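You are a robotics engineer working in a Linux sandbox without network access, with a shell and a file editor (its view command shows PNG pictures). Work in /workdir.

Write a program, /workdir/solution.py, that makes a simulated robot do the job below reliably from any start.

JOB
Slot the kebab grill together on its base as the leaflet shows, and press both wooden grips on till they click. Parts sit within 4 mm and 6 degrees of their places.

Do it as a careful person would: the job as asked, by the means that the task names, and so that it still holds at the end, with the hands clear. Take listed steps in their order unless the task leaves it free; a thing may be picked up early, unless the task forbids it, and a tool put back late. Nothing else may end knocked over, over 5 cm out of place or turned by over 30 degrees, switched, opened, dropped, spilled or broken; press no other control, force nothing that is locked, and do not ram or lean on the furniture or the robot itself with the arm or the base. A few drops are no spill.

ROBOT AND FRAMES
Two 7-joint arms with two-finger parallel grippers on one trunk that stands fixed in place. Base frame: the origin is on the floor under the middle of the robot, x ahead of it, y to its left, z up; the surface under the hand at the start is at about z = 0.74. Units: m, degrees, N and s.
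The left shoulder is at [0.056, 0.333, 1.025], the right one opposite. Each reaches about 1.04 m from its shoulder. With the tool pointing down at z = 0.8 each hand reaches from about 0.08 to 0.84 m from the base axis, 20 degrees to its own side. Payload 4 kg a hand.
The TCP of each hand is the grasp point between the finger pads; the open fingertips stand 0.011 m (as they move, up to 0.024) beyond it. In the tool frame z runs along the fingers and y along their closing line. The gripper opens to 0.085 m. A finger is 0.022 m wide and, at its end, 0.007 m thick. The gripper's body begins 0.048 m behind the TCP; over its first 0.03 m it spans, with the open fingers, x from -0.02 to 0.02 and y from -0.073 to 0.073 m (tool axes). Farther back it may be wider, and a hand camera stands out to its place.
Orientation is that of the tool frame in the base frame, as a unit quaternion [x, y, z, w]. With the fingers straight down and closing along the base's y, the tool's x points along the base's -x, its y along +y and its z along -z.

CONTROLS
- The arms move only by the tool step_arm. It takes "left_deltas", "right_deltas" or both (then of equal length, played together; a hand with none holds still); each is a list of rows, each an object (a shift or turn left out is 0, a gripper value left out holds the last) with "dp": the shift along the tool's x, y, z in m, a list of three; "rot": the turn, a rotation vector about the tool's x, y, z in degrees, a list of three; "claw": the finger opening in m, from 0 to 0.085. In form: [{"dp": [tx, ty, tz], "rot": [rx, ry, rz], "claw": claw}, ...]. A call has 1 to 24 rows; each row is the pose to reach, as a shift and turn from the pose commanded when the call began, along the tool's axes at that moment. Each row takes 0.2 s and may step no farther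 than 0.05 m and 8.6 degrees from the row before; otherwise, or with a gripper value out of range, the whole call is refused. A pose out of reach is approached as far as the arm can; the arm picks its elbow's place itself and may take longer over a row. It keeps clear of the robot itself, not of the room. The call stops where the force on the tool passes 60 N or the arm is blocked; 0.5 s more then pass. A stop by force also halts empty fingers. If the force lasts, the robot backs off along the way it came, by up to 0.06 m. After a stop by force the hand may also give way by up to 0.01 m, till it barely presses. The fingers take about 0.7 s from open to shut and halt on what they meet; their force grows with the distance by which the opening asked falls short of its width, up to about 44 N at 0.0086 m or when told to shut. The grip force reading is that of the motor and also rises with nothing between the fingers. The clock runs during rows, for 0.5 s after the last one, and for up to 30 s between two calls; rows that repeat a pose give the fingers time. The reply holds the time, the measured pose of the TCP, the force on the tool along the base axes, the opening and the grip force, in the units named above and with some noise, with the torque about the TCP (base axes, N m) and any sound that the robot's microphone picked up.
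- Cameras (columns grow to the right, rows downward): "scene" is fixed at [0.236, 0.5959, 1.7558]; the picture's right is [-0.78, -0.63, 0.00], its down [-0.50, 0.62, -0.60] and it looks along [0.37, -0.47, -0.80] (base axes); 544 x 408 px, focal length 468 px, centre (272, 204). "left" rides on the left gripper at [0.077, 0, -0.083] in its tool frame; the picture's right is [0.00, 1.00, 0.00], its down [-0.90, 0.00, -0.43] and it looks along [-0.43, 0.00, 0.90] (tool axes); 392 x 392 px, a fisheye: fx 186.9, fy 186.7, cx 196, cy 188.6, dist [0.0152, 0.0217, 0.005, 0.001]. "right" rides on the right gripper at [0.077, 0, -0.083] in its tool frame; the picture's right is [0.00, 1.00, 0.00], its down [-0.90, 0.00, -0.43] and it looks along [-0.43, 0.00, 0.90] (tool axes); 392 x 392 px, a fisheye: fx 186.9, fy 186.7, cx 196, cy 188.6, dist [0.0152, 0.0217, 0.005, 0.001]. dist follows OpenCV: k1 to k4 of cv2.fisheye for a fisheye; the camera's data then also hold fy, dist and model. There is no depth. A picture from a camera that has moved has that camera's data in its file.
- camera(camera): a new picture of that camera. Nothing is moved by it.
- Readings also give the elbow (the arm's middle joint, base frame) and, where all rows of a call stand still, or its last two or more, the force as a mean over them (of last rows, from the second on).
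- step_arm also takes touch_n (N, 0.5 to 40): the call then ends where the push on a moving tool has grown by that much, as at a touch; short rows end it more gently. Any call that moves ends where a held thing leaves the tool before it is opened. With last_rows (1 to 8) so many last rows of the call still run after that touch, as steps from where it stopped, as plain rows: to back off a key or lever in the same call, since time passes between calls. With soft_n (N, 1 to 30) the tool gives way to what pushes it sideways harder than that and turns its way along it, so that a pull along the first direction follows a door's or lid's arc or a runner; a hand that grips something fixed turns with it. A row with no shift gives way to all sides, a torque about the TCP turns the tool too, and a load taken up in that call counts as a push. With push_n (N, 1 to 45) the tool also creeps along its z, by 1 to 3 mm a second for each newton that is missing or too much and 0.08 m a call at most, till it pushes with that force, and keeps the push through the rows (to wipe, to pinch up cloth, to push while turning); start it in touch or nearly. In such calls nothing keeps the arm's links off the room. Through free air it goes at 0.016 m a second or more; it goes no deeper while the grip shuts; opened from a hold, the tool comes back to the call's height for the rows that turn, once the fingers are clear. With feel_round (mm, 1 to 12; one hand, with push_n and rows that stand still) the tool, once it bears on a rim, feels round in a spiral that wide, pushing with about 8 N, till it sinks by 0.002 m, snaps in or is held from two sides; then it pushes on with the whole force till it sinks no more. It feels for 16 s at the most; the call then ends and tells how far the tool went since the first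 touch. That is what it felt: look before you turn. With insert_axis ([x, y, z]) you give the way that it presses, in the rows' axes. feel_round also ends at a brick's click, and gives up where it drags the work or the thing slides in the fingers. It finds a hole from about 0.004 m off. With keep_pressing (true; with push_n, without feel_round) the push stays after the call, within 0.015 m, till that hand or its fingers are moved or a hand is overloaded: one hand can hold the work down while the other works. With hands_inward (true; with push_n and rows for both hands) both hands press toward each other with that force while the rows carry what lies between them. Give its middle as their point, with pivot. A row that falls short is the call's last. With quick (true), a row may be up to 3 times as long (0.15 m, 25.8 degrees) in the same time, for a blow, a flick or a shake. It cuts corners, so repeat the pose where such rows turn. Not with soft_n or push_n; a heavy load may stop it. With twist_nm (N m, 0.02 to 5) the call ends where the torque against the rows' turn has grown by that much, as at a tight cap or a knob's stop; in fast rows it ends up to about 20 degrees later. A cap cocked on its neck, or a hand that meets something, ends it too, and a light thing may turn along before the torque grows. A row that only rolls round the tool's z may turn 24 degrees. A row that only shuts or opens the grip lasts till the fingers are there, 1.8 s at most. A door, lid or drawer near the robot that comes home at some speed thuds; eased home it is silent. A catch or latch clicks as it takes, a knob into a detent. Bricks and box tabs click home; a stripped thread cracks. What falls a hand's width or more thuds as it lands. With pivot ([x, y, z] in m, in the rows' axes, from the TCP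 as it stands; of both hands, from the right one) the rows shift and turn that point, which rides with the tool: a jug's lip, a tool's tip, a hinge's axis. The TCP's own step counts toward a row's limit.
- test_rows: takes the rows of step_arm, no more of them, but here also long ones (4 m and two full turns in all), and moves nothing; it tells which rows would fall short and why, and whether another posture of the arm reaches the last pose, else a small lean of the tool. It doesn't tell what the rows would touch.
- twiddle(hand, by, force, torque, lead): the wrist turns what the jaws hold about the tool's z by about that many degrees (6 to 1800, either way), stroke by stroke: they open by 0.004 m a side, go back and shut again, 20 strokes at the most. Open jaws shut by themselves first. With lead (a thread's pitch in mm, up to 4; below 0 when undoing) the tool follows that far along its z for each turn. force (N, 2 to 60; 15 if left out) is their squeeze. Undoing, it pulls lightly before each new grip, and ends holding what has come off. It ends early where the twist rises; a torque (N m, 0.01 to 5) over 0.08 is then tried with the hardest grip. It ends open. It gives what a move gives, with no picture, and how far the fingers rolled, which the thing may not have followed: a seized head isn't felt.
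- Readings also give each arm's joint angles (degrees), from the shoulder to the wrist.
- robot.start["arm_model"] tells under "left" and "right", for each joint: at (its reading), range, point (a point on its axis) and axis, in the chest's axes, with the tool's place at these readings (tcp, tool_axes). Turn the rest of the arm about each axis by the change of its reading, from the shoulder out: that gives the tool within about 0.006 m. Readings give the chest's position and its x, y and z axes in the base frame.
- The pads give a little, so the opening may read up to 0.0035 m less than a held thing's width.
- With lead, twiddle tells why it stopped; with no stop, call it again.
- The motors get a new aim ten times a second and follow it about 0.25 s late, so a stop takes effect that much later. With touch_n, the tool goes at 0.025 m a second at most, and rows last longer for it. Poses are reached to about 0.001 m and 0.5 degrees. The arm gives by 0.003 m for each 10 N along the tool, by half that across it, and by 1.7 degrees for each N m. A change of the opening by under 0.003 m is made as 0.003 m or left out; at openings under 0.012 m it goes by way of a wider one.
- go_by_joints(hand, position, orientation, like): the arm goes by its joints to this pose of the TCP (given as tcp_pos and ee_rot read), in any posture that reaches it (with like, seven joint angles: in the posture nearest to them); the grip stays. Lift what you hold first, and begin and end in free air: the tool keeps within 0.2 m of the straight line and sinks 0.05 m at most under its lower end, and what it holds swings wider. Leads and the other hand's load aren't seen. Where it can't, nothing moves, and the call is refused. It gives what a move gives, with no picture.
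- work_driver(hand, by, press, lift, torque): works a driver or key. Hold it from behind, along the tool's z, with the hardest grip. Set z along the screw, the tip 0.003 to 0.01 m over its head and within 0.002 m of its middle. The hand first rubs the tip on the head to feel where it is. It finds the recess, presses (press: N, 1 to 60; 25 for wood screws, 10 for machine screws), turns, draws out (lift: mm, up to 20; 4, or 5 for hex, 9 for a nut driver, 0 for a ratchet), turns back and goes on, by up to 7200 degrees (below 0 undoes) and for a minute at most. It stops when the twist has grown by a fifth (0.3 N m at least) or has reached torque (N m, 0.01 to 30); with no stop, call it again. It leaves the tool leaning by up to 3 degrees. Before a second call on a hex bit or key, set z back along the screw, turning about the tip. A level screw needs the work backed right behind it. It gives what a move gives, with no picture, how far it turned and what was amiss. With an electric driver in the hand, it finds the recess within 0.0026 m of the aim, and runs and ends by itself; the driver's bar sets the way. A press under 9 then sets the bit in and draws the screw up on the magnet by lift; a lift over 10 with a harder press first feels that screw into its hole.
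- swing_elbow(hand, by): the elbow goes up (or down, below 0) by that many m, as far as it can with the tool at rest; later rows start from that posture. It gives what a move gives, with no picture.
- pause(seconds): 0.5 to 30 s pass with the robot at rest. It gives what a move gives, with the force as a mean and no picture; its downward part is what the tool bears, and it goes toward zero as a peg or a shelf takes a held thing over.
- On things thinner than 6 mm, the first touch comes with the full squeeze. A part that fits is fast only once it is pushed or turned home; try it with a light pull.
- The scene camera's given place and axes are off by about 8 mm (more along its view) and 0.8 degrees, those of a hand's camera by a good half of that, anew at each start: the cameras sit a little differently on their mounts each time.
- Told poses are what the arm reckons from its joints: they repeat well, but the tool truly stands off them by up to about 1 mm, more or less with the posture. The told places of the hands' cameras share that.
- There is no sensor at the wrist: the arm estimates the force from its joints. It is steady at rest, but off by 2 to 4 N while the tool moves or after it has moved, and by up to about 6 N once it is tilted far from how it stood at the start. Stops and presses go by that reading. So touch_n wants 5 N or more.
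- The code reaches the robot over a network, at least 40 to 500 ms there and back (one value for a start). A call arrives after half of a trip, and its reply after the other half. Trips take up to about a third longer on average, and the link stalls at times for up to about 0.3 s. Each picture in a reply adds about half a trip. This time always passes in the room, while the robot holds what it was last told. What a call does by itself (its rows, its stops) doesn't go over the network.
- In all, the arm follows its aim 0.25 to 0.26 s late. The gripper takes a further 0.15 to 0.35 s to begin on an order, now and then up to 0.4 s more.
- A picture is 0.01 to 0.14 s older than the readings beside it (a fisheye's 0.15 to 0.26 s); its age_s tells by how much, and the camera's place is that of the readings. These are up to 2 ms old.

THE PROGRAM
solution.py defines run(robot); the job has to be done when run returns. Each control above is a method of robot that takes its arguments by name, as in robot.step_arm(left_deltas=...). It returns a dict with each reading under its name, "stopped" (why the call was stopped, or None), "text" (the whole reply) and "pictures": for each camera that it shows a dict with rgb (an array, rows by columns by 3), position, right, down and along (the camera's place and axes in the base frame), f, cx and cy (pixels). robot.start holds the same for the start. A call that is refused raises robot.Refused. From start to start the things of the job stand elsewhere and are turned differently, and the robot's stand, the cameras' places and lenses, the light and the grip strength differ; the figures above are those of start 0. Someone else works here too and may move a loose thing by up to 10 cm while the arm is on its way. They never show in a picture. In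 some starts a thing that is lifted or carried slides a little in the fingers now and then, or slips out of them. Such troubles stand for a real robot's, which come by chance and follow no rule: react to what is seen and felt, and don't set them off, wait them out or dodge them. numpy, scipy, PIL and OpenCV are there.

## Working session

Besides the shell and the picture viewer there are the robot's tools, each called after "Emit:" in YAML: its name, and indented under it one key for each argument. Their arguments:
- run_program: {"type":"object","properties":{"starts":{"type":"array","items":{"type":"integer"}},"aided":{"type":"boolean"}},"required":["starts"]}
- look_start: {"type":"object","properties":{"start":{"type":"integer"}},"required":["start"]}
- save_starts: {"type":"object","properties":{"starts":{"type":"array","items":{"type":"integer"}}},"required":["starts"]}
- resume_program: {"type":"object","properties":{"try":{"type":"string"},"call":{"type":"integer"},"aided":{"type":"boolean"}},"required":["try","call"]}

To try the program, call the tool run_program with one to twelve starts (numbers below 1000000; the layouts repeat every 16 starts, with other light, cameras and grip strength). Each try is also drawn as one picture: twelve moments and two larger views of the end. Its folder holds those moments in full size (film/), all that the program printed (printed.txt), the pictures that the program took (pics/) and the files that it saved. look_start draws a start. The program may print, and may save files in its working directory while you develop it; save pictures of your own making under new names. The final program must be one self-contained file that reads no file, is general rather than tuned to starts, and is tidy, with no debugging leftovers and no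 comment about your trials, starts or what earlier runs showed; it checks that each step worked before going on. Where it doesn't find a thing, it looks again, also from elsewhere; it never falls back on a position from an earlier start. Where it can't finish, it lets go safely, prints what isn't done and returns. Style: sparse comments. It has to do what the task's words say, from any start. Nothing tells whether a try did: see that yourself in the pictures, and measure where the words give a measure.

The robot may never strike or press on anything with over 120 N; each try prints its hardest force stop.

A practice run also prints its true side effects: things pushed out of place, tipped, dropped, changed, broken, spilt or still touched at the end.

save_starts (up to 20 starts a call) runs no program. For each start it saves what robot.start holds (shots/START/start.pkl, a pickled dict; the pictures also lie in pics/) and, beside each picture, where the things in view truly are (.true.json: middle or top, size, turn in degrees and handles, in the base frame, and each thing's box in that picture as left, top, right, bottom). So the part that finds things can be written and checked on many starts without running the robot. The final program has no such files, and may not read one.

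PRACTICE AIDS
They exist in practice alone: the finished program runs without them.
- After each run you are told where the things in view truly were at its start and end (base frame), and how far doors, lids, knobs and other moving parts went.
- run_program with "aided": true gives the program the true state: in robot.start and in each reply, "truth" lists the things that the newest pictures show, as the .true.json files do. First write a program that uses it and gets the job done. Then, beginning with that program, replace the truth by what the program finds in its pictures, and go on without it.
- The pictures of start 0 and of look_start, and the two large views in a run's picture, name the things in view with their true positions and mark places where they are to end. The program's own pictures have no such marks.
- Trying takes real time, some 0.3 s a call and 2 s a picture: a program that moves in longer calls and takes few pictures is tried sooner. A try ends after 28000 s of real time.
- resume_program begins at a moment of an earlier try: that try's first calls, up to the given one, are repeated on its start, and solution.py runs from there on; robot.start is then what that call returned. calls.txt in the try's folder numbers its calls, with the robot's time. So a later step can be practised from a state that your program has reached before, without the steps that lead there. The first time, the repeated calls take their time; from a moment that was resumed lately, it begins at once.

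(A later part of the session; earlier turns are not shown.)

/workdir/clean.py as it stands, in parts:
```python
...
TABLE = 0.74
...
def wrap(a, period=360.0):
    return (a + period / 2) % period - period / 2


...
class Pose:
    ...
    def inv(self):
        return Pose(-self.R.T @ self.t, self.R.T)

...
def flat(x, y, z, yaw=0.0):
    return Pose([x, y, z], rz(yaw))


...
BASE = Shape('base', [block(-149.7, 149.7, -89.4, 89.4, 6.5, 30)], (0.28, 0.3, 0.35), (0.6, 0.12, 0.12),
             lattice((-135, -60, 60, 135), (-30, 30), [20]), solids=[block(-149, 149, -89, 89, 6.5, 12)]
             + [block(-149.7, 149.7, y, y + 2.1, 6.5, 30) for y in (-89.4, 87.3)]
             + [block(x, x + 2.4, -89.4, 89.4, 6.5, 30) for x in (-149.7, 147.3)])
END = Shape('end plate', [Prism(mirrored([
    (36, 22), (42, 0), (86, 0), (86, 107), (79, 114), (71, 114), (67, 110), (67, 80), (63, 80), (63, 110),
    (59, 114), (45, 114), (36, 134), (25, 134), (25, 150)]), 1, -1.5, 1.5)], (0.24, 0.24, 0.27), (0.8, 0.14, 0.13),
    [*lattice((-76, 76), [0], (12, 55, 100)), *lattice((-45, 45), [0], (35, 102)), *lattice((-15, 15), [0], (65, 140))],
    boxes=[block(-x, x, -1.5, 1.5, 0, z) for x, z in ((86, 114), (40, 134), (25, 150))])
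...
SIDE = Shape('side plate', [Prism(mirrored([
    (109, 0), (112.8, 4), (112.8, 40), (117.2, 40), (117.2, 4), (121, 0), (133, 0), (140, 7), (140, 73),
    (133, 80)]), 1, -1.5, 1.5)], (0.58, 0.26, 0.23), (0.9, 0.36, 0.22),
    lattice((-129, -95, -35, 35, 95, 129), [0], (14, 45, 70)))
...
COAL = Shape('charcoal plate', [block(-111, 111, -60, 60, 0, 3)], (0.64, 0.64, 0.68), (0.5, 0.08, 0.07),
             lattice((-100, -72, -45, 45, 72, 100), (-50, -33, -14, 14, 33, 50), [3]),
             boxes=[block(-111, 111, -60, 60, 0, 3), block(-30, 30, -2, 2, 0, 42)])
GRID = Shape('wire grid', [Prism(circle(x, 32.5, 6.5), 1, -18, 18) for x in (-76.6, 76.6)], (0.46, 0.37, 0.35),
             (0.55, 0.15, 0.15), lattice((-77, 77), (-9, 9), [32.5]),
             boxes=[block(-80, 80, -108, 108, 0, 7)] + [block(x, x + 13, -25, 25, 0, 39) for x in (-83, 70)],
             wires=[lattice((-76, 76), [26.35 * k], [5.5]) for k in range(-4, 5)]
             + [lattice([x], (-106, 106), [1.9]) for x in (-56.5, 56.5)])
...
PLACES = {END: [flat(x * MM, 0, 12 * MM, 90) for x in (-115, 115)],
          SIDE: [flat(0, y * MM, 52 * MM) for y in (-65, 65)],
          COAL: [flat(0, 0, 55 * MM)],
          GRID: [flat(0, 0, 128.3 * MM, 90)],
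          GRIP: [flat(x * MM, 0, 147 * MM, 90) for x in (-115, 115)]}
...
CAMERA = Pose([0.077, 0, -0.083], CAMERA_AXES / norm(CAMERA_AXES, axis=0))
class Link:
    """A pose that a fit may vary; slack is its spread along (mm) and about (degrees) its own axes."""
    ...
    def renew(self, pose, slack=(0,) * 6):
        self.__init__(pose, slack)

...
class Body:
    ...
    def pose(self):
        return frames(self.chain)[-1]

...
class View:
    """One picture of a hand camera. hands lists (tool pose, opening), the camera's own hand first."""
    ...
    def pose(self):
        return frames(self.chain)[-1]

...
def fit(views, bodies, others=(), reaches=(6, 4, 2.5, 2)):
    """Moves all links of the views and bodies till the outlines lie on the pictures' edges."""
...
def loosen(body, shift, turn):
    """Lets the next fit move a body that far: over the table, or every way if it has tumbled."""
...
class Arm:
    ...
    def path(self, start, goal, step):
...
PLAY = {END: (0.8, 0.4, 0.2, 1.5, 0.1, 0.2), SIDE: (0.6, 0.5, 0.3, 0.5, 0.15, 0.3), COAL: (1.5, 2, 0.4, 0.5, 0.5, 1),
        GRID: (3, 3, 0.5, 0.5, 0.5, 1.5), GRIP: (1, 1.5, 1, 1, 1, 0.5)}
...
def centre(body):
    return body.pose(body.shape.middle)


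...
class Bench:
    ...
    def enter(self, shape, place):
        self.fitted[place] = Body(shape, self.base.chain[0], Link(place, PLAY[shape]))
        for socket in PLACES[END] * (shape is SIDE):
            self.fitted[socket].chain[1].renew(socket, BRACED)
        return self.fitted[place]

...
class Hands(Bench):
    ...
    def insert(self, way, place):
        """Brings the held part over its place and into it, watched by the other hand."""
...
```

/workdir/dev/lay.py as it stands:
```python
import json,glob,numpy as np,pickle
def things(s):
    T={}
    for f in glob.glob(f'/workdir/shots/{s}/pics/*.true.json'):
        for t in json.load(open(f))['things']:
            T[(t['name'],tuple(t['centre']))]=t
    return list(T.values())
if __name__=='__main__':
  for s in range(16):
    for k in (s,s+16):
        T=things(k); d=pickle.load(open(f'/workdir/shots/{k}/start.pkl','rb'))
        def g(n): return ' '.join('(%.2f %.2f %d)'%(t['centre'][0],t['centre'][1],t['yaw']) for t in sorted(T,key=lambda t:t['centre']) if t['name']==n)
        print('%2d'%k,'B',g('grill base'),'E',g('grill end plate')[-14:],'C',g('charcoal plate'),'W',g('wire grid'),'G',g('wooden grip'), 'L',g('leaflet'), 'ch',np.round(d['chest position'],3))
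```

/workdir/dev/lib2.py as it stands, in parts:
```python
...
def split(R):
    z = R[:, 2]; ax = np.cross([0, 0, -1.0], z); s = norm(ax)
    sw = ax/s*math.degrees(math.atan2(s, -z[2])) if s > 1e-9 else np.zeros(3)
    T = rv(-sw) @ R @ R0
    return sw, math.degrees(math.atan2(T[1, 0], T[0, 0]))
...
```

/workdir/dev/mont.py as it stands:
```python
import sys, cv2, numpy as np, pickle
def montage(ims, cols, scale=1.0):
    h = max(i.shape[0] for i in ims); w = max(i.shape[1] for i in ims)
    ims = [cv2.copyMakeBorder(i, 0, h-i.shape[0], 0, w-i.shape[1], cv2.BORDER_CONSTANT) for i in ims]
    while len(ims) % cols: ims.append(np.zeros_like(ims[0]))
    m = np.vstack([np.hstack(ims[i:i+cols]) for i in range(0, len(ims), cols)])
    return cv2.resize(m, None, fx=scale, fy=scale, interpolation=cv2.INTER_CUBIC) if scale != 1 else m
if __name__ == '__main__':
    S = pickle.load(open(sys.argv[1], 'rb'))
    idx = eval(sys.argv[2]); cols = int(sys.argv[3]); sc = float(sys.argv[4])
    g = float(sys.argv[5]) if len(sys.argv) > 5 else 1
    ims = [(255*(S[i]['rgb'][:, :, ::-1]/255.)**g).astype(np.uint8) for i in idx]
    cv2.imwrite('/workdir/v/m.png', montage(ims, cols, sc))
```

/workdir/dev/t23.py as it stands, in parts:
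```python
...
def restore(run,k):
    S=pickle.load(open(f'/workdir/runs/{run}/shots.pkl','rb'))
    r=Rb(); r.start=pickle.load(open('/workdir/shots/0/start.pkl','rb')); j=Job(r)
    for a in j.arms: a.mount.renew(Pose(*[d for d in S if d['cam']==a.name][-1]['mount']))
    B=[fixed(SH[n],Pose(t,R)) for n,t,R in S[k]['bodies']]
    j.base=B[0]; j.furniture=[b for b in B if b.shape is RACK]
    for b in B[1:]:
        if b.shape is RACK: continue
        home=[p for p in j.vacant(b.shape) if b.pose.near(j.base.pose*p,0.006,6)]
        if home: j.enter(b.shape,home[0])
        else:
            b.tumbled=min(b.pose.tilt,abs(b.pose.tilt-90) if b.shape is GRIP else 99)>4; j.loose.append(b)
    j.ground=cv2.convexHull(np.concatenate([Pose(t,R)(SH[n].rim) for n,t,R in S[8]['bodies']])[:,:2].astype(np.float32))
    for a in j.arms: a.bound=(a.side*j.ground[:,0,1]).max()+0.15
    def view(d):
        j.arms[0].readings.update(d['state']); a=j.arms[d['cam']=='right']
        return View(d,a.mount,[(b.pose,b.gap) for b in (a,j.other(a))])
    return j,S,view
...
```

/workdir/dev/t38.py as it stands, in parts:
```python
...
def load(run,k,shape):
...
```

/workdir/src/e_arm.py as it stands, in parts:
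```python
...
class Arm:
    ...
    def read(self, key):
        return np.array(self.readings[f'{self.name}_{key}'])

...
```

```bash
cd /workdir && sed -n 262,280p src/h_job.py && ./mk.sh final && cat dev/t9.py && (time OMP_NUM_THREADS=1 timeout 550 python3 dev/t9.py "range(0,16)" 2>&1 | tail -40 | cut -c1-220)
```

```text
    def step(self):
        """Does the next thing that the leaflet calls for, or what has to come before it."""
        if self.unclicked:
            return self.click(self.unclicked[0])
        shape = next(shape for shape in PLACES if self.vacant(shape))
        parts, places = self.lying(shape), self.vacant(shape)
        if len(parts) < (len(places) if self.setbacks < 3 and shape is not GRIP else 1):
            raise Trouble(f'the {shape.name} is not to be seen')
        if not self.fitted and not self.make_room():
            return None
        if shape is GRIP:
            return self.advance_grip()
        if shape is GRID and (goal := self.grid_goal(*parts)):
            return self.drag(*parts, goal, HANDLE_HOLDS)
        for part in parts if shape in FACE_HOLDS else ():
            if part.tumbled and self.placing(self.ways(part))[0] > 8 and (option := self.rescuing(part)):
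                return self.rescue(option[1])
        table = {(part, place): self.fitting(self.ways(part), self.base.pose * place) for part in parts for place in places}
        options = []
1748 clean.py
# offline planning test on true layouts
import sys,pickle,time; sys.path.insert(0,'/workdir'); sys.path.insert(0,'/workdir/dev')
from clean import *
from lay import things
np.set_printoptions(suppress=True,linewidth=200,precision=3)
NAMES={'grill base':BASE,'grill end plate':END,'grill side plate':SIDE,'charcoal plate':COAL,'wire grid':GRID,'wooden grip':GRIP}
def true_pose(t):
    sh=NAMES[t['name']]; c=np.array(t['centre'])
    if sh is BASE: return flat(c[0],c[1],0.74,t['yaw'])
    R=rz(t['yaw']+(90 if sh in(END,GRID,GRIP) else 0))
    if sh is GRIP and t['tilt']>45: R=rz(t['yaw'])@rv([0,90,0])@rz(90)
    return Pose(c-R@sh.middle,R)
class Rb: pass
def make(k):
    r=Rb(); r.start=pickle.load(open(f'/workdir/shots/{k}/start.pkl','rb')); j=Job(r)
    T=[t for t in things(k) if t['name'] in NAMES]
    if len(T)<9: T=[t for t in things(k+16) if t['name'] in NAMES]
    B=[fixed(NAMES[t['name']],true_pose(t)) for t in T]
    j.base=[b for b in B if b.shape is BASE][0]; j.loose=[b for b in B if b.shape is not BASE]
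    plates=[b for b in B if b.shape in(END,SIDE)]; m=np.mean([centre(b) for b in plates],0)
    j.furniture=[fixed(RACK,flat(*m[:2],TABLE,plates[0].pose.yaw))]
    j.ground=cv2.convexHull(np.concatenate([b.pose(b.shape.rim) for b in j.besides()])[:,:2].astype(np.float32))
    return j
def lean(w): return angle(w.tool().R[:,2],-Z)
def simulate(j,out):
    def relay(way):
        Arm.pose=property(lambda s: way.tool()); h=j.headroom(way,way.tool(way.goal))
        j.loose.remove(way.part); j.loose.append(fixed(GRIP,way.goal)); out.append('%s%s%.0f>%s^%.0f'%('roll' if not way.goal.tilt>45 and way.part.pose.tilt>45 else 'sh%.0f'%(way.width*1e3),way.arm.name[0].upper(),lean(way),centre(j.loose[-1])[:2].round(2),((h or 1)-TABLE)*100))
    def drag(part,goal,choice):
        class Stop(Exception): pass
        def tk(w): out.append('DRAG-%s%s%s%.0f'%(part.shape.name[:4],(goal.t-part.pose.t)[:2].round(2),w.arm.name[0].upper(),lean(w))); raise Stop
        j.take=tk
        try: Job.drag(j,part,goal,choice)
        except Stop: pass
        j.take=lambda w: True
        part.chain[0].renew(goal)
    def install(way,place):
        part=way.part; c,_,turn=j.fitting([way],j.base.pose*place); seat=way.tool(j.base.pose*place*turn)
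        v=j.vantage(way,seat,seat.shifted(HANDLING[part.shape].hover*MM*Z)); d=v.t-seat.t
        out.append('%s%s%.0f(%.1f)'%(part.shape.name[:3],way.arm.name[0].upper(),lean(way),c))
        j.loose.remove(part); j.enter(part.shape,place)
    j.relay,j.drag,j.install=relay,drag,install; j.take=lambda w: True
    try:
        for n in range(25):
            if not j.undone(): break
            j.step()
        else: out.append('LOOP')
    except Trouble as e: out.append('FAIL %r'%e)
if __name__=='__main__':
  for k in eval(sys.argv[1]):
    j=make(k); out=['%2d'%k]; t0=time.time(); simulate(j,out)
    print(' '.join(out),'%.0fs'%(time.time()-t0),flush=True)
Traceback (most recent call last):
  File "/workdir/dev/t9.py", line 51, in <module>
    j=make(k); out=['%2d'%k]; t0=time.time(); simulate(j,out)
                                              ~~~~~~~~^^^^^^^
  File "/workdir/dev/t9.py", line 46, in simulate
    j.step()
    ~~~~~~^^
  File "/workdir/clean.py", line 1691, in step
    return self.click(self.unclicked[0])
           ~~~~~~~~~~^^^^^^^^^^^^^^^^^^^
  File "/workdir/clean.py", line 1399, in click
    self.other(arm).park()
    ~~~~~~~~~~~~~~~~~~~~^^
  File "/workdir/clean.py", line 794, in park
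    self.jump(self.home, CLEAR + 0.08)
    ~~~~~~~~~^^^^^^^^^^^^^^^^^^^^^^^^^
  File "/workdir/clean.py", line 779, in jump
    self.move(raised(self.pose, height))
    ~~~~~~~~~^^^^^^^^^^^^^^^^^^^^^^^^^^^
  File "/workdir/clean.py", line 754, in move
    return self.follow([self.eased(p) for p in poses[1:] + poses[-1:]], **options)
           ~~~~~~~~~~~^^^^^^^^^^^^^^^^^^^^^^^^^^^^^^^^^^^^^^^^^^^^^^^^^^^^^^^^^^^^
  File "/workdir/clean.py", line 743, in follow
    stopped, start = self.step(start, poses[k:k + 24], **options), poses[k:k + 24][-1]
                     ~~~~~~~~~^^^^^^^^^^^^^^^^^^^^^^^^^^^^^^^^^^^
  File "/workdir/clean.py", line 737, in step
    return self.call('step_arm', **{f'{self.name}_deltas': rows}, **options)
           ~~~~~~~~~^^^^^^^^^^^^^^^^^^^^^^^^^^^^^^^^^^^^^^^^^^^^^^^^^^^^^^^^
  File "/workdir/clean.py", line 715, in call
    reply = getattr(self.robot, control)(**arguments)
            ~~~~~~~^^^^^^^^^^^^^^^^^^^^^
AttributeError: 'Rb' object has no attribute 'step_arm'
real	0m17.153s
user	0m16.796s
sys	0m0.114s
```

```bash
cd /workdir && python3 - <<'E'
s=open('dev/t9.py').read()
s=s.replace("j.loose.remove(part); j.enter(part.shape,place)","j.loose.remove(part); j.enter(part.shape,place); j.clicked.add(place)")
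s=s.replace("    return j\ndef lean","    for a in j.arms: a.bound=(a.side*j.ground[:,0,1]).max()+0.15\n    return j\ndef lean")
open('dev/t9.py','w').write(s)
E
export OMP_NUM_THREADS=1; (timeout 560 python3 dev/t9.py "range(0,8)" > v/a.txt 2>&1 &) ; timeout 560 python3 dev/t9.py "range(8,16)" > v/b.txt 2>&1; sleep 20; cat v/a.txt v/b.txt | cut -c1-260
```

```text
 0 sh26L0>[0.7  0.18]^9 sh26R0>[ 0.6  -0.15]^6 DRAG-base[-0.11 -0.  ]L0 endL40(3.1) endL0(2.3) sidL0(0.0) sidL7(0.3) chaR0(0.0) DRAG-wire[-0.02 -0.  ]R0 wirR0(1.8) sh26R0>[ 0.6  -0.25]^6 rollR25>[ 0.6  -0.25]^5 wooR0(0.0) sh26L10>[ 0.58 -0.2 ]^22 sh26R0>[ 0.6 
 1 endL0(0.0) endL0(0.0) sidL0(0.0) sidL0(0.0) chaR0(0.0) wirR0(0.3) sh26R0>[ 0.55 -0.27]^12 rollR25>[ 0.55 -0.27]^5 wooR0(0.0) sh26R0>[ 0.55 -0.27]^22 rollR25>[ 0.55 -0.27]^5 wooR10(1.0) 9s
 2 sh26R20>[ 0.65 -0.27]^9 sh26R0>[ 0.52 -0.05]^6 endL30(2.1) endL10(2.8) sidR28(3.3) sidL7(0.3) chaR10(0.5) wirR0(1.3) sh26R30>[ 0.6  -0.42]^19 rollR25>[ 0.6  -0.42]^5 wooR0(0.0) sh26R0>[ 0.63 -0.32]^6 rollR25>[ 0.63 -0.32]^5 wooR20(1.0) 10s
 3 sh26R0>[ 0.68 -0.25]^9 DRAG-base[-0.07 -0.  ]L0 endL0(0.0) endL20(4.1) sidL0(0.0) sidL35(2.7) chaR10(0.5) wirR0(1.8) sh26R0>[ 0.63 -0.3 ]^7 rollR25>[ 0.63 -0.3 ]^5 wooR0(0.0) sh26L0>[0.5  0.15]^9 sh26R0>[ 0.6 -0.3]^22 rollR25>[ 0.6 -0.3]^5 wooR20(1.0) 19s
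 4 endL0(0.0) endL0(0.0) sidL0(0.0) sidL0(0.0) chaR0(0.0) wirR0(0.3) sh26R0>[ 0.5  -0.25]^6 rollR25>[ 0.5  -0.25]^5 wooR0(0.0) sh26L0>[ 0.48 -0.2 ]^22 rollR25>[ 0.48 -0.2 ]^5 wooR10(0.5) 4s
 5 endL0(0.0) endL0(0.0) sidL0(0.0) sidL0(0.0) chaR10(0.5) wirR0(0.3) sh26R10>[ 0.48 -0.2 ]^19 rollR25>[ 0.48 -0.2 ]^5 wooR0(0.0) sh26R0>[0.38 0.15]^6 rollR25>[0.38 0.15]^5 wooL0(0.0) 5s
 6 sh26L10>[0.48 0.3 ]^6 sh26L10>[ 0.65 -0.1 ]^9 DRAG-base[-0.06 -0.01]L0 endL0(0.0) endL20(2.9) sidL0(0.0) sidL7(0.3) chaR20(1.1) DRAG-wire[-0.04 -0.1 ]R0 wirR0(4.2) sh26R0>[ 0.63 -0.2 ]^6 rollR25>[ 0.63 -0.2 ]^5 wooR0(0.0) sh26L0>[ 0.52 -0.17]^22 rollR25>[ 0
 8 endL0(0.4) endL0(0.0) sidL0(0.0) sidL0(0.0) chaR10(0.7) wirR0(1.7) sh26L0>[ 0.5  -0.17]^6 rollR25>[ 0.5  -0.17]^5 wooR0(0.4) sh26R10>[ 0.58 -0.1 ]^6 rollR25>[ 0.58 -0.1 ]^5 wooL10(0.5) 6s
 9 DRAG-base[ 0.   -0.02]L0 endL0(0.0) endL0(0.0) sidL0(0.0) sidL0(0.2) chaR10(0.5) wirR0(1.6) sh26L0>[ 0.5  -0.17]^6 rollR25>[ 0.5  -0.17]^5 wooR0(0.0) sh26L0>[ 0.5  -0.17]^18 rollR25>[ 0.5  -0.17]^5 wooL0(0.7) 6s
10 endL0(0.0) endL0(0.0) sidL0(0.0) sidL0(0.0) chaR0(0.0) wirR0(0.3) sh26L0>[ 0.43 -0.25]^22 sh26R0>[ 0.55 -0.3 ]^6 rollR25>[ 0.55 -0.3 ]^5 wooR0(0.0) sh26R30>[ 0.6  -0.25]^24 rollR25>[ 0.6  -0.25]^5 wooR10(0.9) 19s
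11 endL20(1.0) endL0(0.0) sidL0(0.0) sidL28(2.2) chaR20(1.4) wirR0(2.4) sh26R0>[ 0.55 -0.27]^10 rollR25>[ 0.55 -0.27]^5 wooR0(0.0) sh26R0>[ 0.55 -0.27]^12 rollR25>[ 0.55 -0.27]^5 wooR20(1.4) 4s
12 DRAG-base[-0.03 -0.02]L0 endL10(0.5) endL0(0.0) sidL0(0.0) sidL7(0.3) chaR0(0.0) wirR0(0.3) sh26R0>[ 0.55 -0.3 ]^13 rollR25>[ 0.55 -0.3 ]^5 wooR0(0.0) sh26R0>[ 0.6  -0.25]^22 rollR25>[ 0.6  -0.25]^5 wooL20(2.5) 10s
13 sh26R20>[ 0.63 -0.12]^12 DRAG-base[-0.1 -0. ]R0 endL40(3.1) endL0(2.4) sidL7(0.3) sidL0(0.0) chaR10(0.5) wirR0(2.0) sh26R0>[ 0.63 -0.22]^6 rollR25>[ 0.63 -0.22]^5 wooR0(0.0) sh26R0>[ 0.58 -0.2 ]^6 rollR25>[ 0.58 -0.2 ]^5 wooR50(2.5) 12s
14 endL0(0.0) endL10(0.5) sidL0(0.0) sidL14(0.7) chaR10(0.5) wirR0(1.0) sh26R0>[ 0.48 -0.22]^12 rollR25>[ 0.48 -0.22]^5 wooR0(0.0) sh26R0>[ 0.48 -0.22]^9 rollR25>[ 0.48 -0.22]^5 wooR20(1.6) 5s
15 sh26L10>[0.63 0.2 ]^15 DRAG-base[-0.06 -0.  ]L0 endL0(0.0) endL40(3.1) sidL0(0.0) sidL0(0.0) chaR0(0.4) wirR0(0.3) sh26L20>[ 0.6  -0.22]^22 rollR25>[ 0.6  -0.22]^5 wooR0(0.0) sh26R0>[ 0.53 -0.17]^6 rollR25>[ 0.53 -0.17]^5 wooR40(2.0) 9s
```

Emit:
run_program:
  starts: [44,45,47]
  aided: false

```text
start 44: the program ran to its end; ended at 2017 s after 1274 calls; force stops 0; side effects: none; picture: runs/035_start44/film.png
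truly, at the start (base frame, m): grill base middle [0.597, -0.008, 0.758], turned -163.0 degrees; grill end plate middle [0.582, 0.29, 0.827], turned 0.0 degrees; grill end plate middle [0.646, 0.29, 0.827], turned 0.0 degrees; grill side plate middle [0.454, 0.29, 0.792], turned -90.0 degrees; grill side plate middle [0.518, 0.29, 0.792], turned -90.0 degrees; charcoal plate middle [0.442, -0.353, 0.761], turned 86.0 degrees; wire grid middle [0.641, -0.297, 0.759], turned -78.0 degrees; wooden grip middle [0.39, 0.128, 0.751], turned 177.0 degrees; wooden grip middle [0.373, -0.128, 0.751], turned -142.0 degrees
truly, at the end (base frame, m): grill base middle [0.57, -0.017, 0.758], turned -163.0 degrees; grill end plate middle [0.46, -0.05, 0.827], turned -163.0 degrees; grill end plate middle [0.68, 0.015, 0.827], turned -163.0 degrees; grill side plate middle [0.588, -0.079, 0.832], turned -163.0 degrees; grill side plate middle [0.551, 0.044, 0.832], turned -163.0 degrees; charcoal plate middle [0.569, -0.018, 0.816], turned 16.0 degrees; wire grid middle [0.57, -0.017, 0.887], turned 17.0 degrees; wooden grip middle [0.68, 0.015, 0.9], turned -164.0 degrees; wooden grip middle [0.46, -0.05, 0.9], turned 17.0 degrees
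Setback: the part slipped out of the fingers
Setback: the left arm was held up: stopped in row 2 (left hand): the arm was blocked; the commanded pose is now the measured one
Setback: the left arm was held up: None
Setback: the part slipped out of the fingers
Setback: the part slipped out of the fingers
The grill is put together.

start 45: the program ran to its end; ended at 1716 s after 1084 calls; force stops 0; side effects: none; picture: runs/035_start45/film.png
truly, at the start (base frame, m): grill base middle [0.716, 0.04, 0.758], turned -3.0 degrees; grill end plate middle [0.682, 0.34, 0.827], turned 0.0 degrees; grill end plate middle [0.746, 0.34, 0.827], turned 0.0 degrees; grill side plate middle [0.554, 0.34, 0.792], turned -90.0 degrees; grill side plate middle [0.618, 0.34, 0.792], turned -90.0 degrees; charcoal plate middle [0.53, -0.298, 0.761], turned -82.0 degrees; wire grid middle [0.759, -0.303, 0.759], turned 96.0 degrees; wooden grip middle [0.508, 0.178, 0.751], turned -180.0 degrees; wooden grip middle [0.511, -0.101, 0.751], turned 35.0 degrees
truly, at the end (base frame, m): grill base middle [0.626, 0.045, 0.758], turned -3.0 degrees; grill end plate middle [0.741, 0.038, 0.827], turned 177.0 degrees; grill end plate middle [0.511, 0.052, 0.827], turned 177.0 degrees; grill side plate middle [0.623, -0.019, 0.832], turned 177.0 degrees; grill side plate middle [0.63, 0.109, 0.832], turned 177.0 degrees; charcoal plate middle [0.624, 0.044, 0.816], turned 177.0 degrees; wire grid middle [0.62, 0.044, 0.887], turned 175.0 degrees; wooden grip middle [0.511, 0.052, 0.9], turned -3.0 degrees; wooden grip middle [0.741, 0.038, 0.9], turned 176.0 degrees
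Setback: the part slipped out of the fingers
Setback: the part slipped out of the fingers
The grill is put together.

start 47: the program ran to its end; ended at 1392 s after 886 calls; force stops 0; side effects: none; picture: runs/035_start47/film.png
truly, at the start (base frame, m): grill base middle [0.657, 0.042, 0.758], turned -8.0 degrees; grill end plate middle [0.632, 0.34, 0.827], turned 0.0 degrees; grill end plate middle [0.696, 0.34, 0.827], turned 0.0 degrees; grill side plate middle [0.504, 0.34, 0.792], turned -90.0 degrees; grill side plate middle [0.568, 0.34, 0.792], turned -90.0 degrees; charcoal plate middle [0.487, -0.307, 0.761], turned -96.0 degrees; wire grid middle [0.679, -0.207, 0.759], turned -80.0 degrees; wooden grip middle [0.431, 0.076, 0.751], turned 164.0 degrees; wooden grip middle [0.46, -0.108, 0.751], turned 180.0 degrees
truly, at the end (base frame, m): grill base middle [0.604, 0.06, 0.758], turned -8.0 degrees; grill end plate middle [0.49, 0.077, 0.827], turned 172.0 degrees; grill end plate middle [0.718, 0.044, 0.827], turned 172.0 degrees; grill side plate middle [0.613, 0.123, 0.832], turned 172.0 degrees; grill side plate middle [0.595, -0.003, 0.832], turned 172.0 degrees; charcoal plate middle [0.605, 0.059, 0.816], turned 172.0 degrees; wire grid middle [0.605, 0.061, 0.887], turned -8.0 degrees; wooden grip middle [0.491, 0.077, 0.9], turned -8.0 degrees; wooden grip middle [0.718, 0.044, 0.9], turned 172.0 degrees
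The grill is put together.
```

```bash
cd /workdir && ls runs/035_start45 runs/035_start45/pics | head -30; ls runs/035_start45/pics | wc -l; cat runs/035_start45/printed.txt; head -c 1500 runs/035_start45/calls.txt; grep -n -i "left the tool\|slip\|blocked\|heard" runs/035_start45/calls.txt | cut -c1-220 | head -20; echo; grep -n -i "left the tool\|slip\|blocked\|heard" runs/035_start44/calls.txt | cut -c1-220 | head -20
```

```text
runs/035_start45:
calls.txt
film
film.png
pics
printed.txt
solution.py

runs/035_start45/pics:
000_left.json
000_left.png
000_right.json
000_right.png
000_scene.json
000_scene.png
012_left.json
012_left.png
020_left.json
020_left.png
028_left.json
028_left.png
037_left.json
037_left.png
051_right.json
051_right.png
059_right.json
059_right.png
067_right.json
067_right.png
075_right.json
234
Setback: the part slipped out of the fingers
Setback: the part slipped out of the fingers
The grill is put together.
1 1.1 s step_arm
2 8.4 s go_by_joints
3 9.6 s step_arm
4 10.7 s step_arm
5 19.9 s go_by_joints
6 21.5 s step_arm
7 22.6 s step_arm
8 23.7 s step_arm
9 24.9 s step_arm
10 25.1 s camera
11 26.4 s step_arm
12 32.8 s go_by_joints
13 33.9 s step_arm
14 35.0 s step_arm
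15 36.1 s step_arm
16 36.3 s camera
17 37.6 s step_arm
18 40.7 s go_by_joints
19 41.8 s step_arm
20 43.0 s step_arm
21 44.1 s step_arm
22 45.2 s step_arm
23 45.4 s camera
24 46.6 s step_arm
25 57.0 s go_by_joints
26 58.1 s step_arm
27 59.2 s step_arm
28 60.3 s step_arm
29 61.4 s step_arm
30 61.6 s camera
31 62.9 s step_arm
32 69.1 s go_by_joints
33 70.2 s step_arm
34 71.4 s step_arm
35 74.3 s go_by_joints
36 76.0 s step_arm
37 77.2 s step_arm
38 78.3 s step_arm
39 79.4 s step_arm
40 79.6 s camera
41 80.9 s step_arm
42 87.2 s go_by_joints
43 88.4 s step_arm
44 89.5 s step_arm
45 90.6 s step_arm
46 91.7 s step_arm
47 91.9 s camera
48 93.1 s step_arm
49 96.3 s go_by_joints
50 97.4 s step_arm
51 98.5 s step_arm
52 99.6 s step_arm
53 99.9 s camera
54 101.1 s step_arm
55 111.4 s go_by_joints
56 112.5 s step_arm
57 113.6 s step_arm
58 114.8 s step_arm
59 115.9 s step_arm
60 116.1 s camera
61 117.3 s step_arm
62 123.5 s go_by_joints
63 124.6 s step_arm
64 155.7 s step_arm
65 160.1 s go_by_joints
66 161.7 s step_arm
67 162.8 s step_arm
68 163.9 s step_arm
69 164.1 s camera
70 166.2 s step_arm
71 168.1 s step_arm
72 169.2 s step_arm
73 169.5 s camera
74 175.9 s step_arm
75 177.0 s step_arm
76 178.1 s step_arm
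77 179.2 s step_a
```

View /workdir/runs/035_start45/film.png

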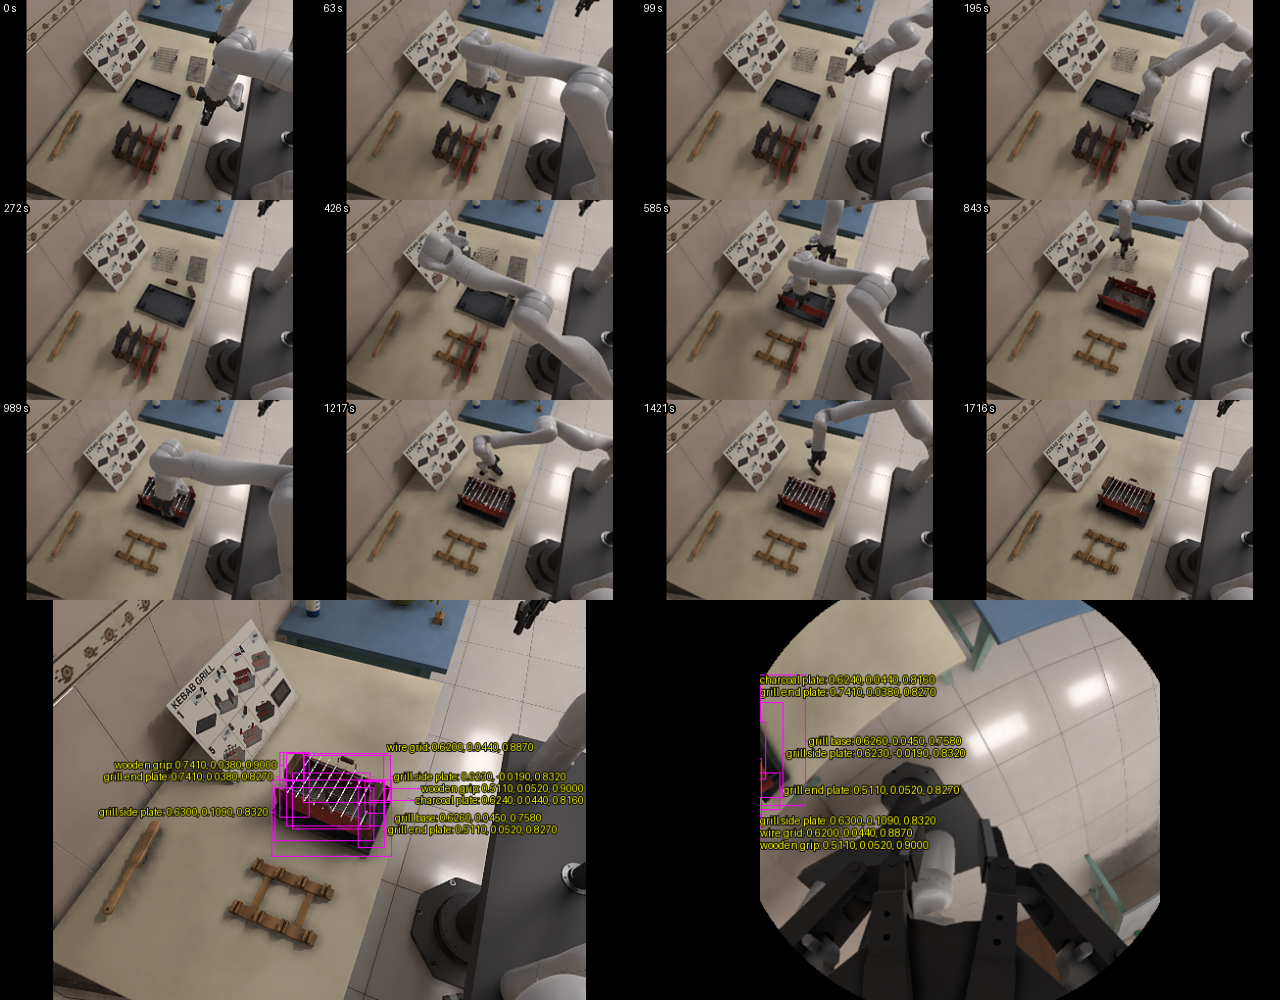

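```bash
cd /workdir && ls runs/035_start45/pics/*.png | xargs -n1 basename | tr '\n' ' '; echo; grep camera runs/035_start45/calls.txt | awk '{printf "%s:%s ", $1,$2}'; echo; cat runs/035_start45/pics/012_left.json | head -40; cat dev/mm.py
```

```text
000_left.png 000_right.png 000_scene.png 012_left.png 020_left.png 028_left.png 037_left.png 051_right.png 059_right.png 067_right.png 075_right.png 088_right.png 092_right.png 099_right.png 1010_right.png 1016_right.png 1045_right.png 104_right.png 1051_right.png 1081_right.png 1088_right.png 1109_right.png 1110_left.png 1126_right.png 1127_left.png 1139_right.png 1140_left.png 137_right.png 143_right.png 162_right.png 173_left.png 180_left.png 207_left.png 208_right.png 214_left.png 215_right.png 236_left.png 237_right.png 241_left.png 242_right.png 253_left.png 260_left.png 283_left.png 284_right.png 305_left.png 306_right.png 313_left.png 314_right.png 325_left.png 331_left.png 353_left.png 354_right.png 386_left.png 387_right.png 394_left.png 395_right.png 405_left.png 411_left.png 436_left.png 437_right.png 469_left.png 470_right.png 476_left.png 477_right.png 489_right.png 496_right.png 522_right.png 523_left.png 557_right.png 558_left.png 564_right.png 565_left.png 575_right.png 581_right.png 606_right.png 607_left.png 627_right.png 628_left.png 634_right.png 635_left.png 645_right.png 652_right.png 669_left.png 673_left.png 678_left.png 686_left.png 696_right.png 703_right.png 708_right.png 716_right.png 726_right.png 732_right.png 762_right.png 768_right.png 774_right.png 781_right.png 788_right.png 815_right.png 821_right.png 842_left.png 849_left.png 856_left.png 863_left.png 871_right.png 877_right.png 884_right.png 891_right.png 902_right.png 908_right.png 937_right.png 944_right.png 967_right.png 968_left.png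 984_right.png 985_left.png 998_right.png 999_left.png 
10:25.1 16:36.3 23:45.4 30:61.6 40:79.6 47:91.9 53:99.9 60:116.1 69:164.1 73:169.5 79:180.6 83:185.9 112:233.0 118:240.1 135:265.5 145:285.3 151:292.7 176:335.0 177:335.3 182:340.6 183:340.9 203:363.1 204:363.4 208:368.6 209:368.9 219:390.6 225:398.4 247:442.7 248:443.0 268:467.2 269:467.5 275:477.1 276:477.4 286:502.3 292:509.6 313:542.2 314:542.5 345:580.6 346:580.9 352:590.5 353:590.8 363:608.1 369:615.3 392:649.7 393:650.1 424:686.9 425:687.2 431:695.7 432:696.0 444:719.2 450:726.4 475:764.4 476:764.7 509:806.1 510:806.5 516:815.6 517:815.9 527:831.5 533:839.1 557:877.0 558:877.3 577:900.0 578:900.3 584:908.0 585:908.4 595:928.1 601:935.6 618:961.4 622:970.5 627:977.2 634:993.8 644:1011.4 651:1023.6 656:1030.5 663:1047.0 673:1074.8 679:1082.4 708:1123.4 714:1131.3 720:1139.2 727:1152.1 733:1159.9 760:1198.4 766:1206.2 786:1237.2 793:1249.3 800:1258.6 807:1274.8 814:1289.0 820:1300.4 827:1309.5 834:1325.7 844:1352.3 850:1360.2 879:1413.7 885:1421.6 908:1457.8 909:1458.1 925:1476.7 926:1477.0 939:1493.4 940:1493.7 950:1515.7 956:1523.4 985:1565.6 991:1573.5 1020:1626.1 1027:1636.3 1047:1666.6 1048:1667.0 1064:1685.7 1065:1686.0 1077:1701.1 1078:1701.4 
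{"position": [0.6042, 0.2699, 1.1842], "right": [0.0011, -1.0, 0.0031], "down": [-0.9959, -0.0008, 0.0904], "along": [-0.0904, -0.0032, -0.9959], "f": 186.9, "cx": 196.0, "cy": 188.6, "fy": 186.7, "dist": [0.0152, 0.0217, 0.005, 0.001], "model": "fisheye", "age_s": 0.226}# montage over runs: mm.py "[('run',[idx]),...]" cols scale
import sys; sys.path.insert(0,'/workdir/dev')
from mont import *
ims=[]
for run,idx in eval(sys.argv[1]):
    S=pickle.load(open(f'/workdir/runs/{run}/shots.pkl','rb'))
    ims+=[(255*(S[i]['rgb'][:290,:,::-1]/255.)**0.65).astype(np.uint8) for i in idx]
cv2.imwrite('/workdir/v/m.png',montage(ims,int(sys.argv[2]),float(sys.argv[3])))
```

```bash
cd /workdir && cat > dev/pm.py <<'E'
# montage of a run's pics: pm.py RUN "names" cols scale
import sys,cv2,numpy as np
run=sys.argv[1]; names=sys.argv[2].split(); cols=int(sys.argv[3]); sc=float(sys.argv[4])
import glob
ims=[]
for n in names:
    f=glob.glob(f'/workdir/runs/{run}/pics/{int(n):03d}_*.png')[0]
    im=(255*(cv2.imread(f)[:300]/255.)**0.65).astype(np.uint8); im=cv2.resize(im,None,fx=sc,fy=sc,interpolation=cv2.INTER_CUBIC)
    cv2.putText(im,f.split('/')[-1][:-4],(4,16),0,0.55,(0,255,255),2); ims.append(im)
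while len(ims)%cols: ims.append(ims[0]*0)
cv2.imwrite('/workdir/v/m.png',np.vstack([np.hstack(ims[i:i+cols]) for i in range(0,len(ims),cols)]))
E
python3 dev/pm.py 035_start45 "606 607 627 628 634 635 645 652 669 673 678 686" 4 0.95
```

```text
(no output)
```

View /workdir/v/m.png

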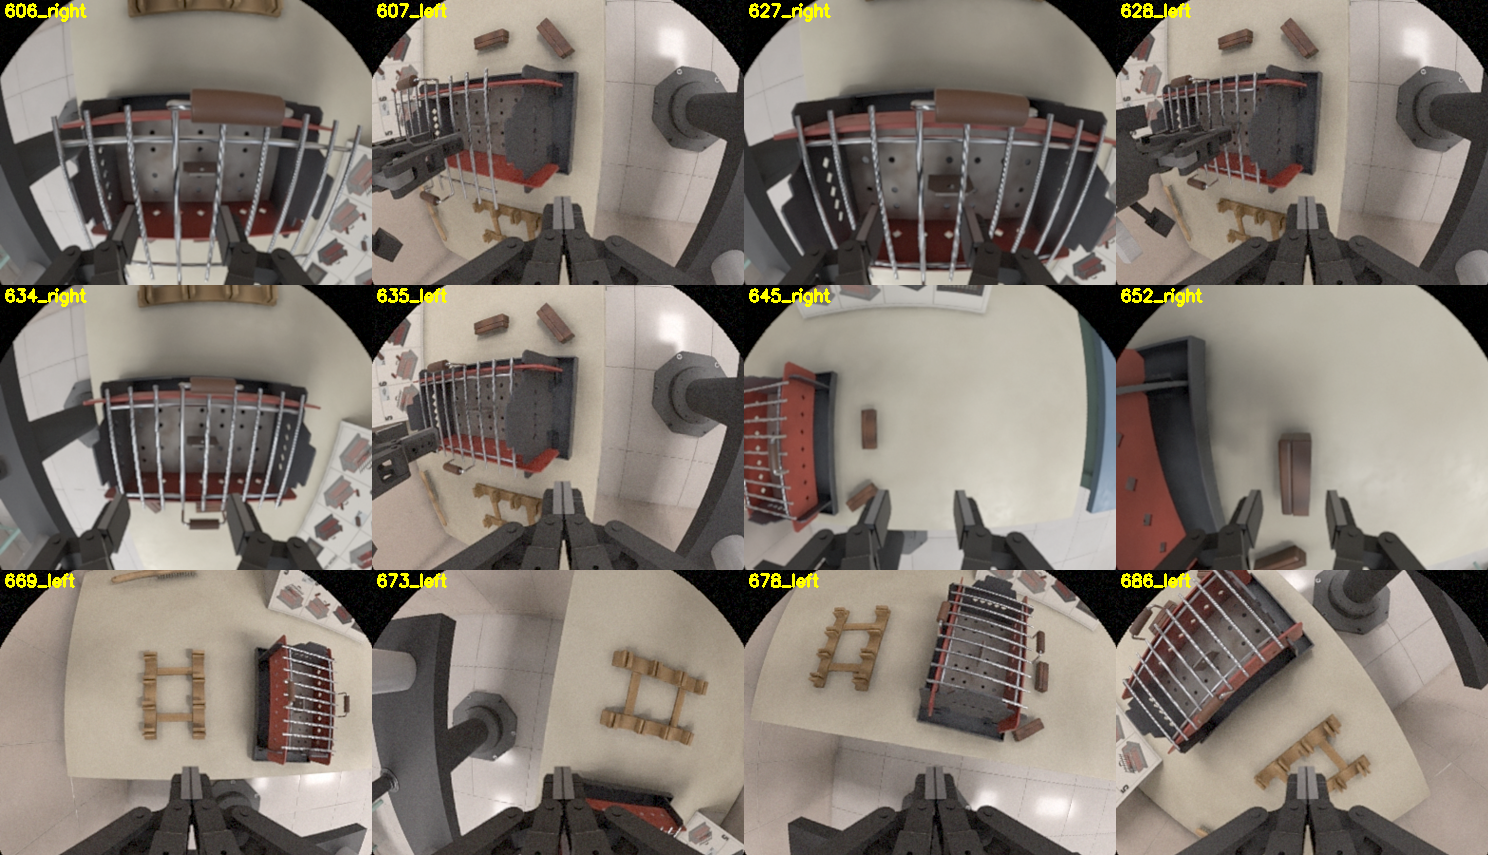

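```bash
cd /workdir && cat > dev/t41.py <<'E'
# offsets of fitted parts from a run's pics: t41.py RUN "x,y,yaw" "group;group"
import sys,glob,json; sys.path.insert(0,'/workdir')
from clean import *
np.set_printoptions(suppress=True,linewidth=200,precision=2)
run=sys.argv[1]; bx,by,yaw=eval(sys.argv[2])
mounts={c:Link(CAMERA,(4,4,5,.5,.5,.5)) for c in('left','right')}
def view(n):
    f=glob.glob(f'/workdir/runs/{run}/pics/{int(n):03d}_*.png')[0]; d=json.load(open(f[:-4]+'.json')); d['rgb']=cv2.imread(f)[...,::-1].copy()
    for k in('position','right','down','along'): d[k]=np.array(d[k])
    axes=np.stack([d['right'],d['down'],d['along']],1); tool=Pose(d['position'],Rotation.from_matrix(axes).as_matrix())*CAMERA.inv()
    return View(d,mounts[f.split('_')[-1][:-4]],[(tool,0.0),(tool,0.045)])
def grill():
    base=loosen(Body(BASE,Link(flat(bx,by,TABLE,yaw))),4,2)
    return [base]+[Body(s,base.chain[0],Link(p,PLAY[s])) for s in(END,SIDE,COAL,GRID) for p in PLACES[s]]
for n,g in enumerate(sys.argv[3].split(';')):
    V=[view(k) for k in g.split()]; G=grill()
    fit(V,G,reaches=(10,7,5,4,3,2)); fit(V,G)
    if not n:
        for m in mounts.values(): m.renew(m.pose)
    print(g[:20],G[0].pose.t*1000,[(b.shape.name[:4],'%.2f'%b.score,(G[0].pose.inv()(centre(b))-b.chain[1].prior(b.shape.middle))*1000,'%.1f'%wrap(b.pose.yaw-G[0].pose.yaw,90)) for b in G[-2:]])
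E
python3 dev/t41.py 035_start45 "0.626,0.045,-3" "669 673 678 686 696 703 708 716;634 635;645 652;726 732;762 768;815 821;842 849 856 863 871 877 884 891;902 908;967 968;984 985;998 999;1010 1016;1045 1051;1109 1110;1126 1127;1139 1140"
```

```text
669 673 678 686 696  [627.22  44.86 739.81] [('char', '0.70', array([-0.24, -0.05, -0.25]), '0.0'), ('wire', '0.88', array([0.03, 0.01, 0.11]), '-0.2')]Traceback (most recent call last):
  File "/workdir/dev/t41.py", line 16, in <module>
    V=[view(k) for k in g.split()]; G=grill()
       ~~~~^^^
  File "/workdir/dev/t41.py", line 11, in view
    return View(d,mounts[f.split('_')[-1][:-4]],[(tool,0.0),(tool,0.045)])
  File "/workdir/clean.py", line 301, in __init__
    self.image /= self.table_colour()
                  ~~~~~~~~~~~~~~~~~^^
  File "/workdir/clean.py", line 340, in table_colour
    return np.median(colours[light > 0.8 * np.percentile(light, 85)], 0)
                                           ~~~~~~~~~~~~~^^^^^^^^^^^
    return _quantile_unchecked(
        a, q, axis, out, overwrite_input, method, keepdims, weights)
    return _ureduce(a,
                    func=_quantile_ureduce_func,
    ...<5 lines>...
                    overwrite_input=overwrite_input,
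                    method=method)
    r = func(a, **kwargs)
    result = _quantile(arr,
                       quantiles=q,
    ...<2 lines>...
                       out=out,
                       weights=wgt)
    slices_having_nans = np.isnan(arr[-1, ...])
                                  ~~~^^^^^^^^^
IndexError: index -1 is out of bounds for axis 0 with size 0
```

```bash
cd /workdir && sed -i 's/\[(tool,0.0),(tool,0.045)\]/[(tool,0.03)]/' dev/t41.py && python3 dev/t41.py 035_start45 "0.626,0.045,-3" "669 673 678 686 696 703 708 716;634 635;645 652;726 732;762 768;815 821;842 849 856 863 871 877 884 891;902 908;967 968;984 985;998 999;1010 1016;1045 1051;1109 1110;1126 1127;1139 1140" 2>&1 | tail -20 | cut -c1-200; python3 dev/pm.py 035_start45 "815 821 856 884 902 908 967 968 998 999 1010 1016 1109 1110 1139 1140" 4 0.95
```

```text
669 673 678 686 696  [627.5   44.82 739.86] [('char', '0.70', array([-0.31, -0.13, -0.23]), '0.0'), ('wire', '0.87', array([-0.18, -0.03,  0.14]), '-0.2')]
634 635 [626.52  44.46 740.1 ] [('char', '0.70', array([ 3.66, -1.07, -0.03]), '-0.2'), ('wire', '0.86', array([0.77, 0.13, 0.67]), '-0.4')]
645 652 [627.6   45.6  740.33] [('char', '0.74', array([-1.06, -7.91, -0.25]), '0.0'), ('wire', '0.72', array([-1.56,  2.14, -0.19]), '-0.2')]
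726 732 [627.66  45.75 740.31] [('char', '0.72', array([ 0.03, -7.96, -0.42]), '-0.1'), ('wire', '0.72', array([-1.7 ,  1.85, -0.03]), '0.1')]
762 768 [627.94  44.94 740.14] [('char', '0.79', array([ 3.73,  0.01, -0.09]), '-0.4'), ('wire', '0.56', array([-0.07, -0.45,  0.01]), '-1.0')]
815 821 [628.24  44.81 740.09] [('char', '0.79', array([ 3.82,  0.01, -0.1 ]), '-0.5'), ('wire', '0.44', array([-0.56,  0.51, -0.01]), '-0.5')]
842 849 856 863 871  [626.56  44.36 740.16] [('char', '0.72', array([14.35, -1.58, -0.2 ]), '-0.1'), ('wire', '0.81', array([-0.44,  0.27, -0.12]), '-0.2')]
902 908 [627.88  44.67 740.12] [('char', '0.76', array([ 2.53,  0.02, -0.07]), '-0.5'), ('wire', '0.50', array([-0.63,  0.72,  0.02]), '-0.3')]
967 968 [627.46  44.25 740.3 ] [('char', '0.60', array([ 6.51, -1.16, -0.08]), '-0.5'), ('wire', '0.64', array([0.52, 0.91, 0.65]), '-1.0')]
984 985 [627.4   44.32 740.42] [('char', '0.51', array([ 7.72, -1.17, -0.1 ]), '-0.5'), ('wire', '0.63', array([1.52, 0.22, 0.24]), '-0.4')]
998 999 [627.38  44.48 740.22] [('char', '0.58', array([ 6.51, -1.18, -0.01]), '-0.6'), ('wire', '0.74', array([ 0.91, -0.04,  0.25]), '-0.6')]
1010 1016 [626.39  45.81 740.12] [('char', '0.73', array([ 0.08, -7.63, -0.49]), '-0.1'), ('wire', '0.72', array([ 0.59,  1.48, -0.18]), '-0.4')]
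1045 1051 [626.65  40.87 740.35] [('char', '0.55', array([-0.06, -1.53, -0.09]), '0.5'), ('wire', '0.37', array([ -1.66, -10.05,  -0.39]), '-1.1')]
1109 1110 [626.1   43.44 740.3 ] [('char', '0.65', array([-0.65, -1.38,  0.14]), '0.4'), ('wire', '0.78', array([-5.71, -1.21, -0.21]), '-1.5')]
1126 1127 [626.15  43.37 740.26] [('char', '0.64', array([-1.55, -0.68, -0.03]), '0.1'), ('wire', '0.79', array([-6.18, -1.15, -0.18]), '-1.5')]
1139 1140 [624.76  43.5  740.16] [('char', '0.59', array([-9.36, -1.44, -0.13]), '0.5'), ('wire', '0.80', array([-4.73, -0.95, -0.4 ]), '-1.5')]
```

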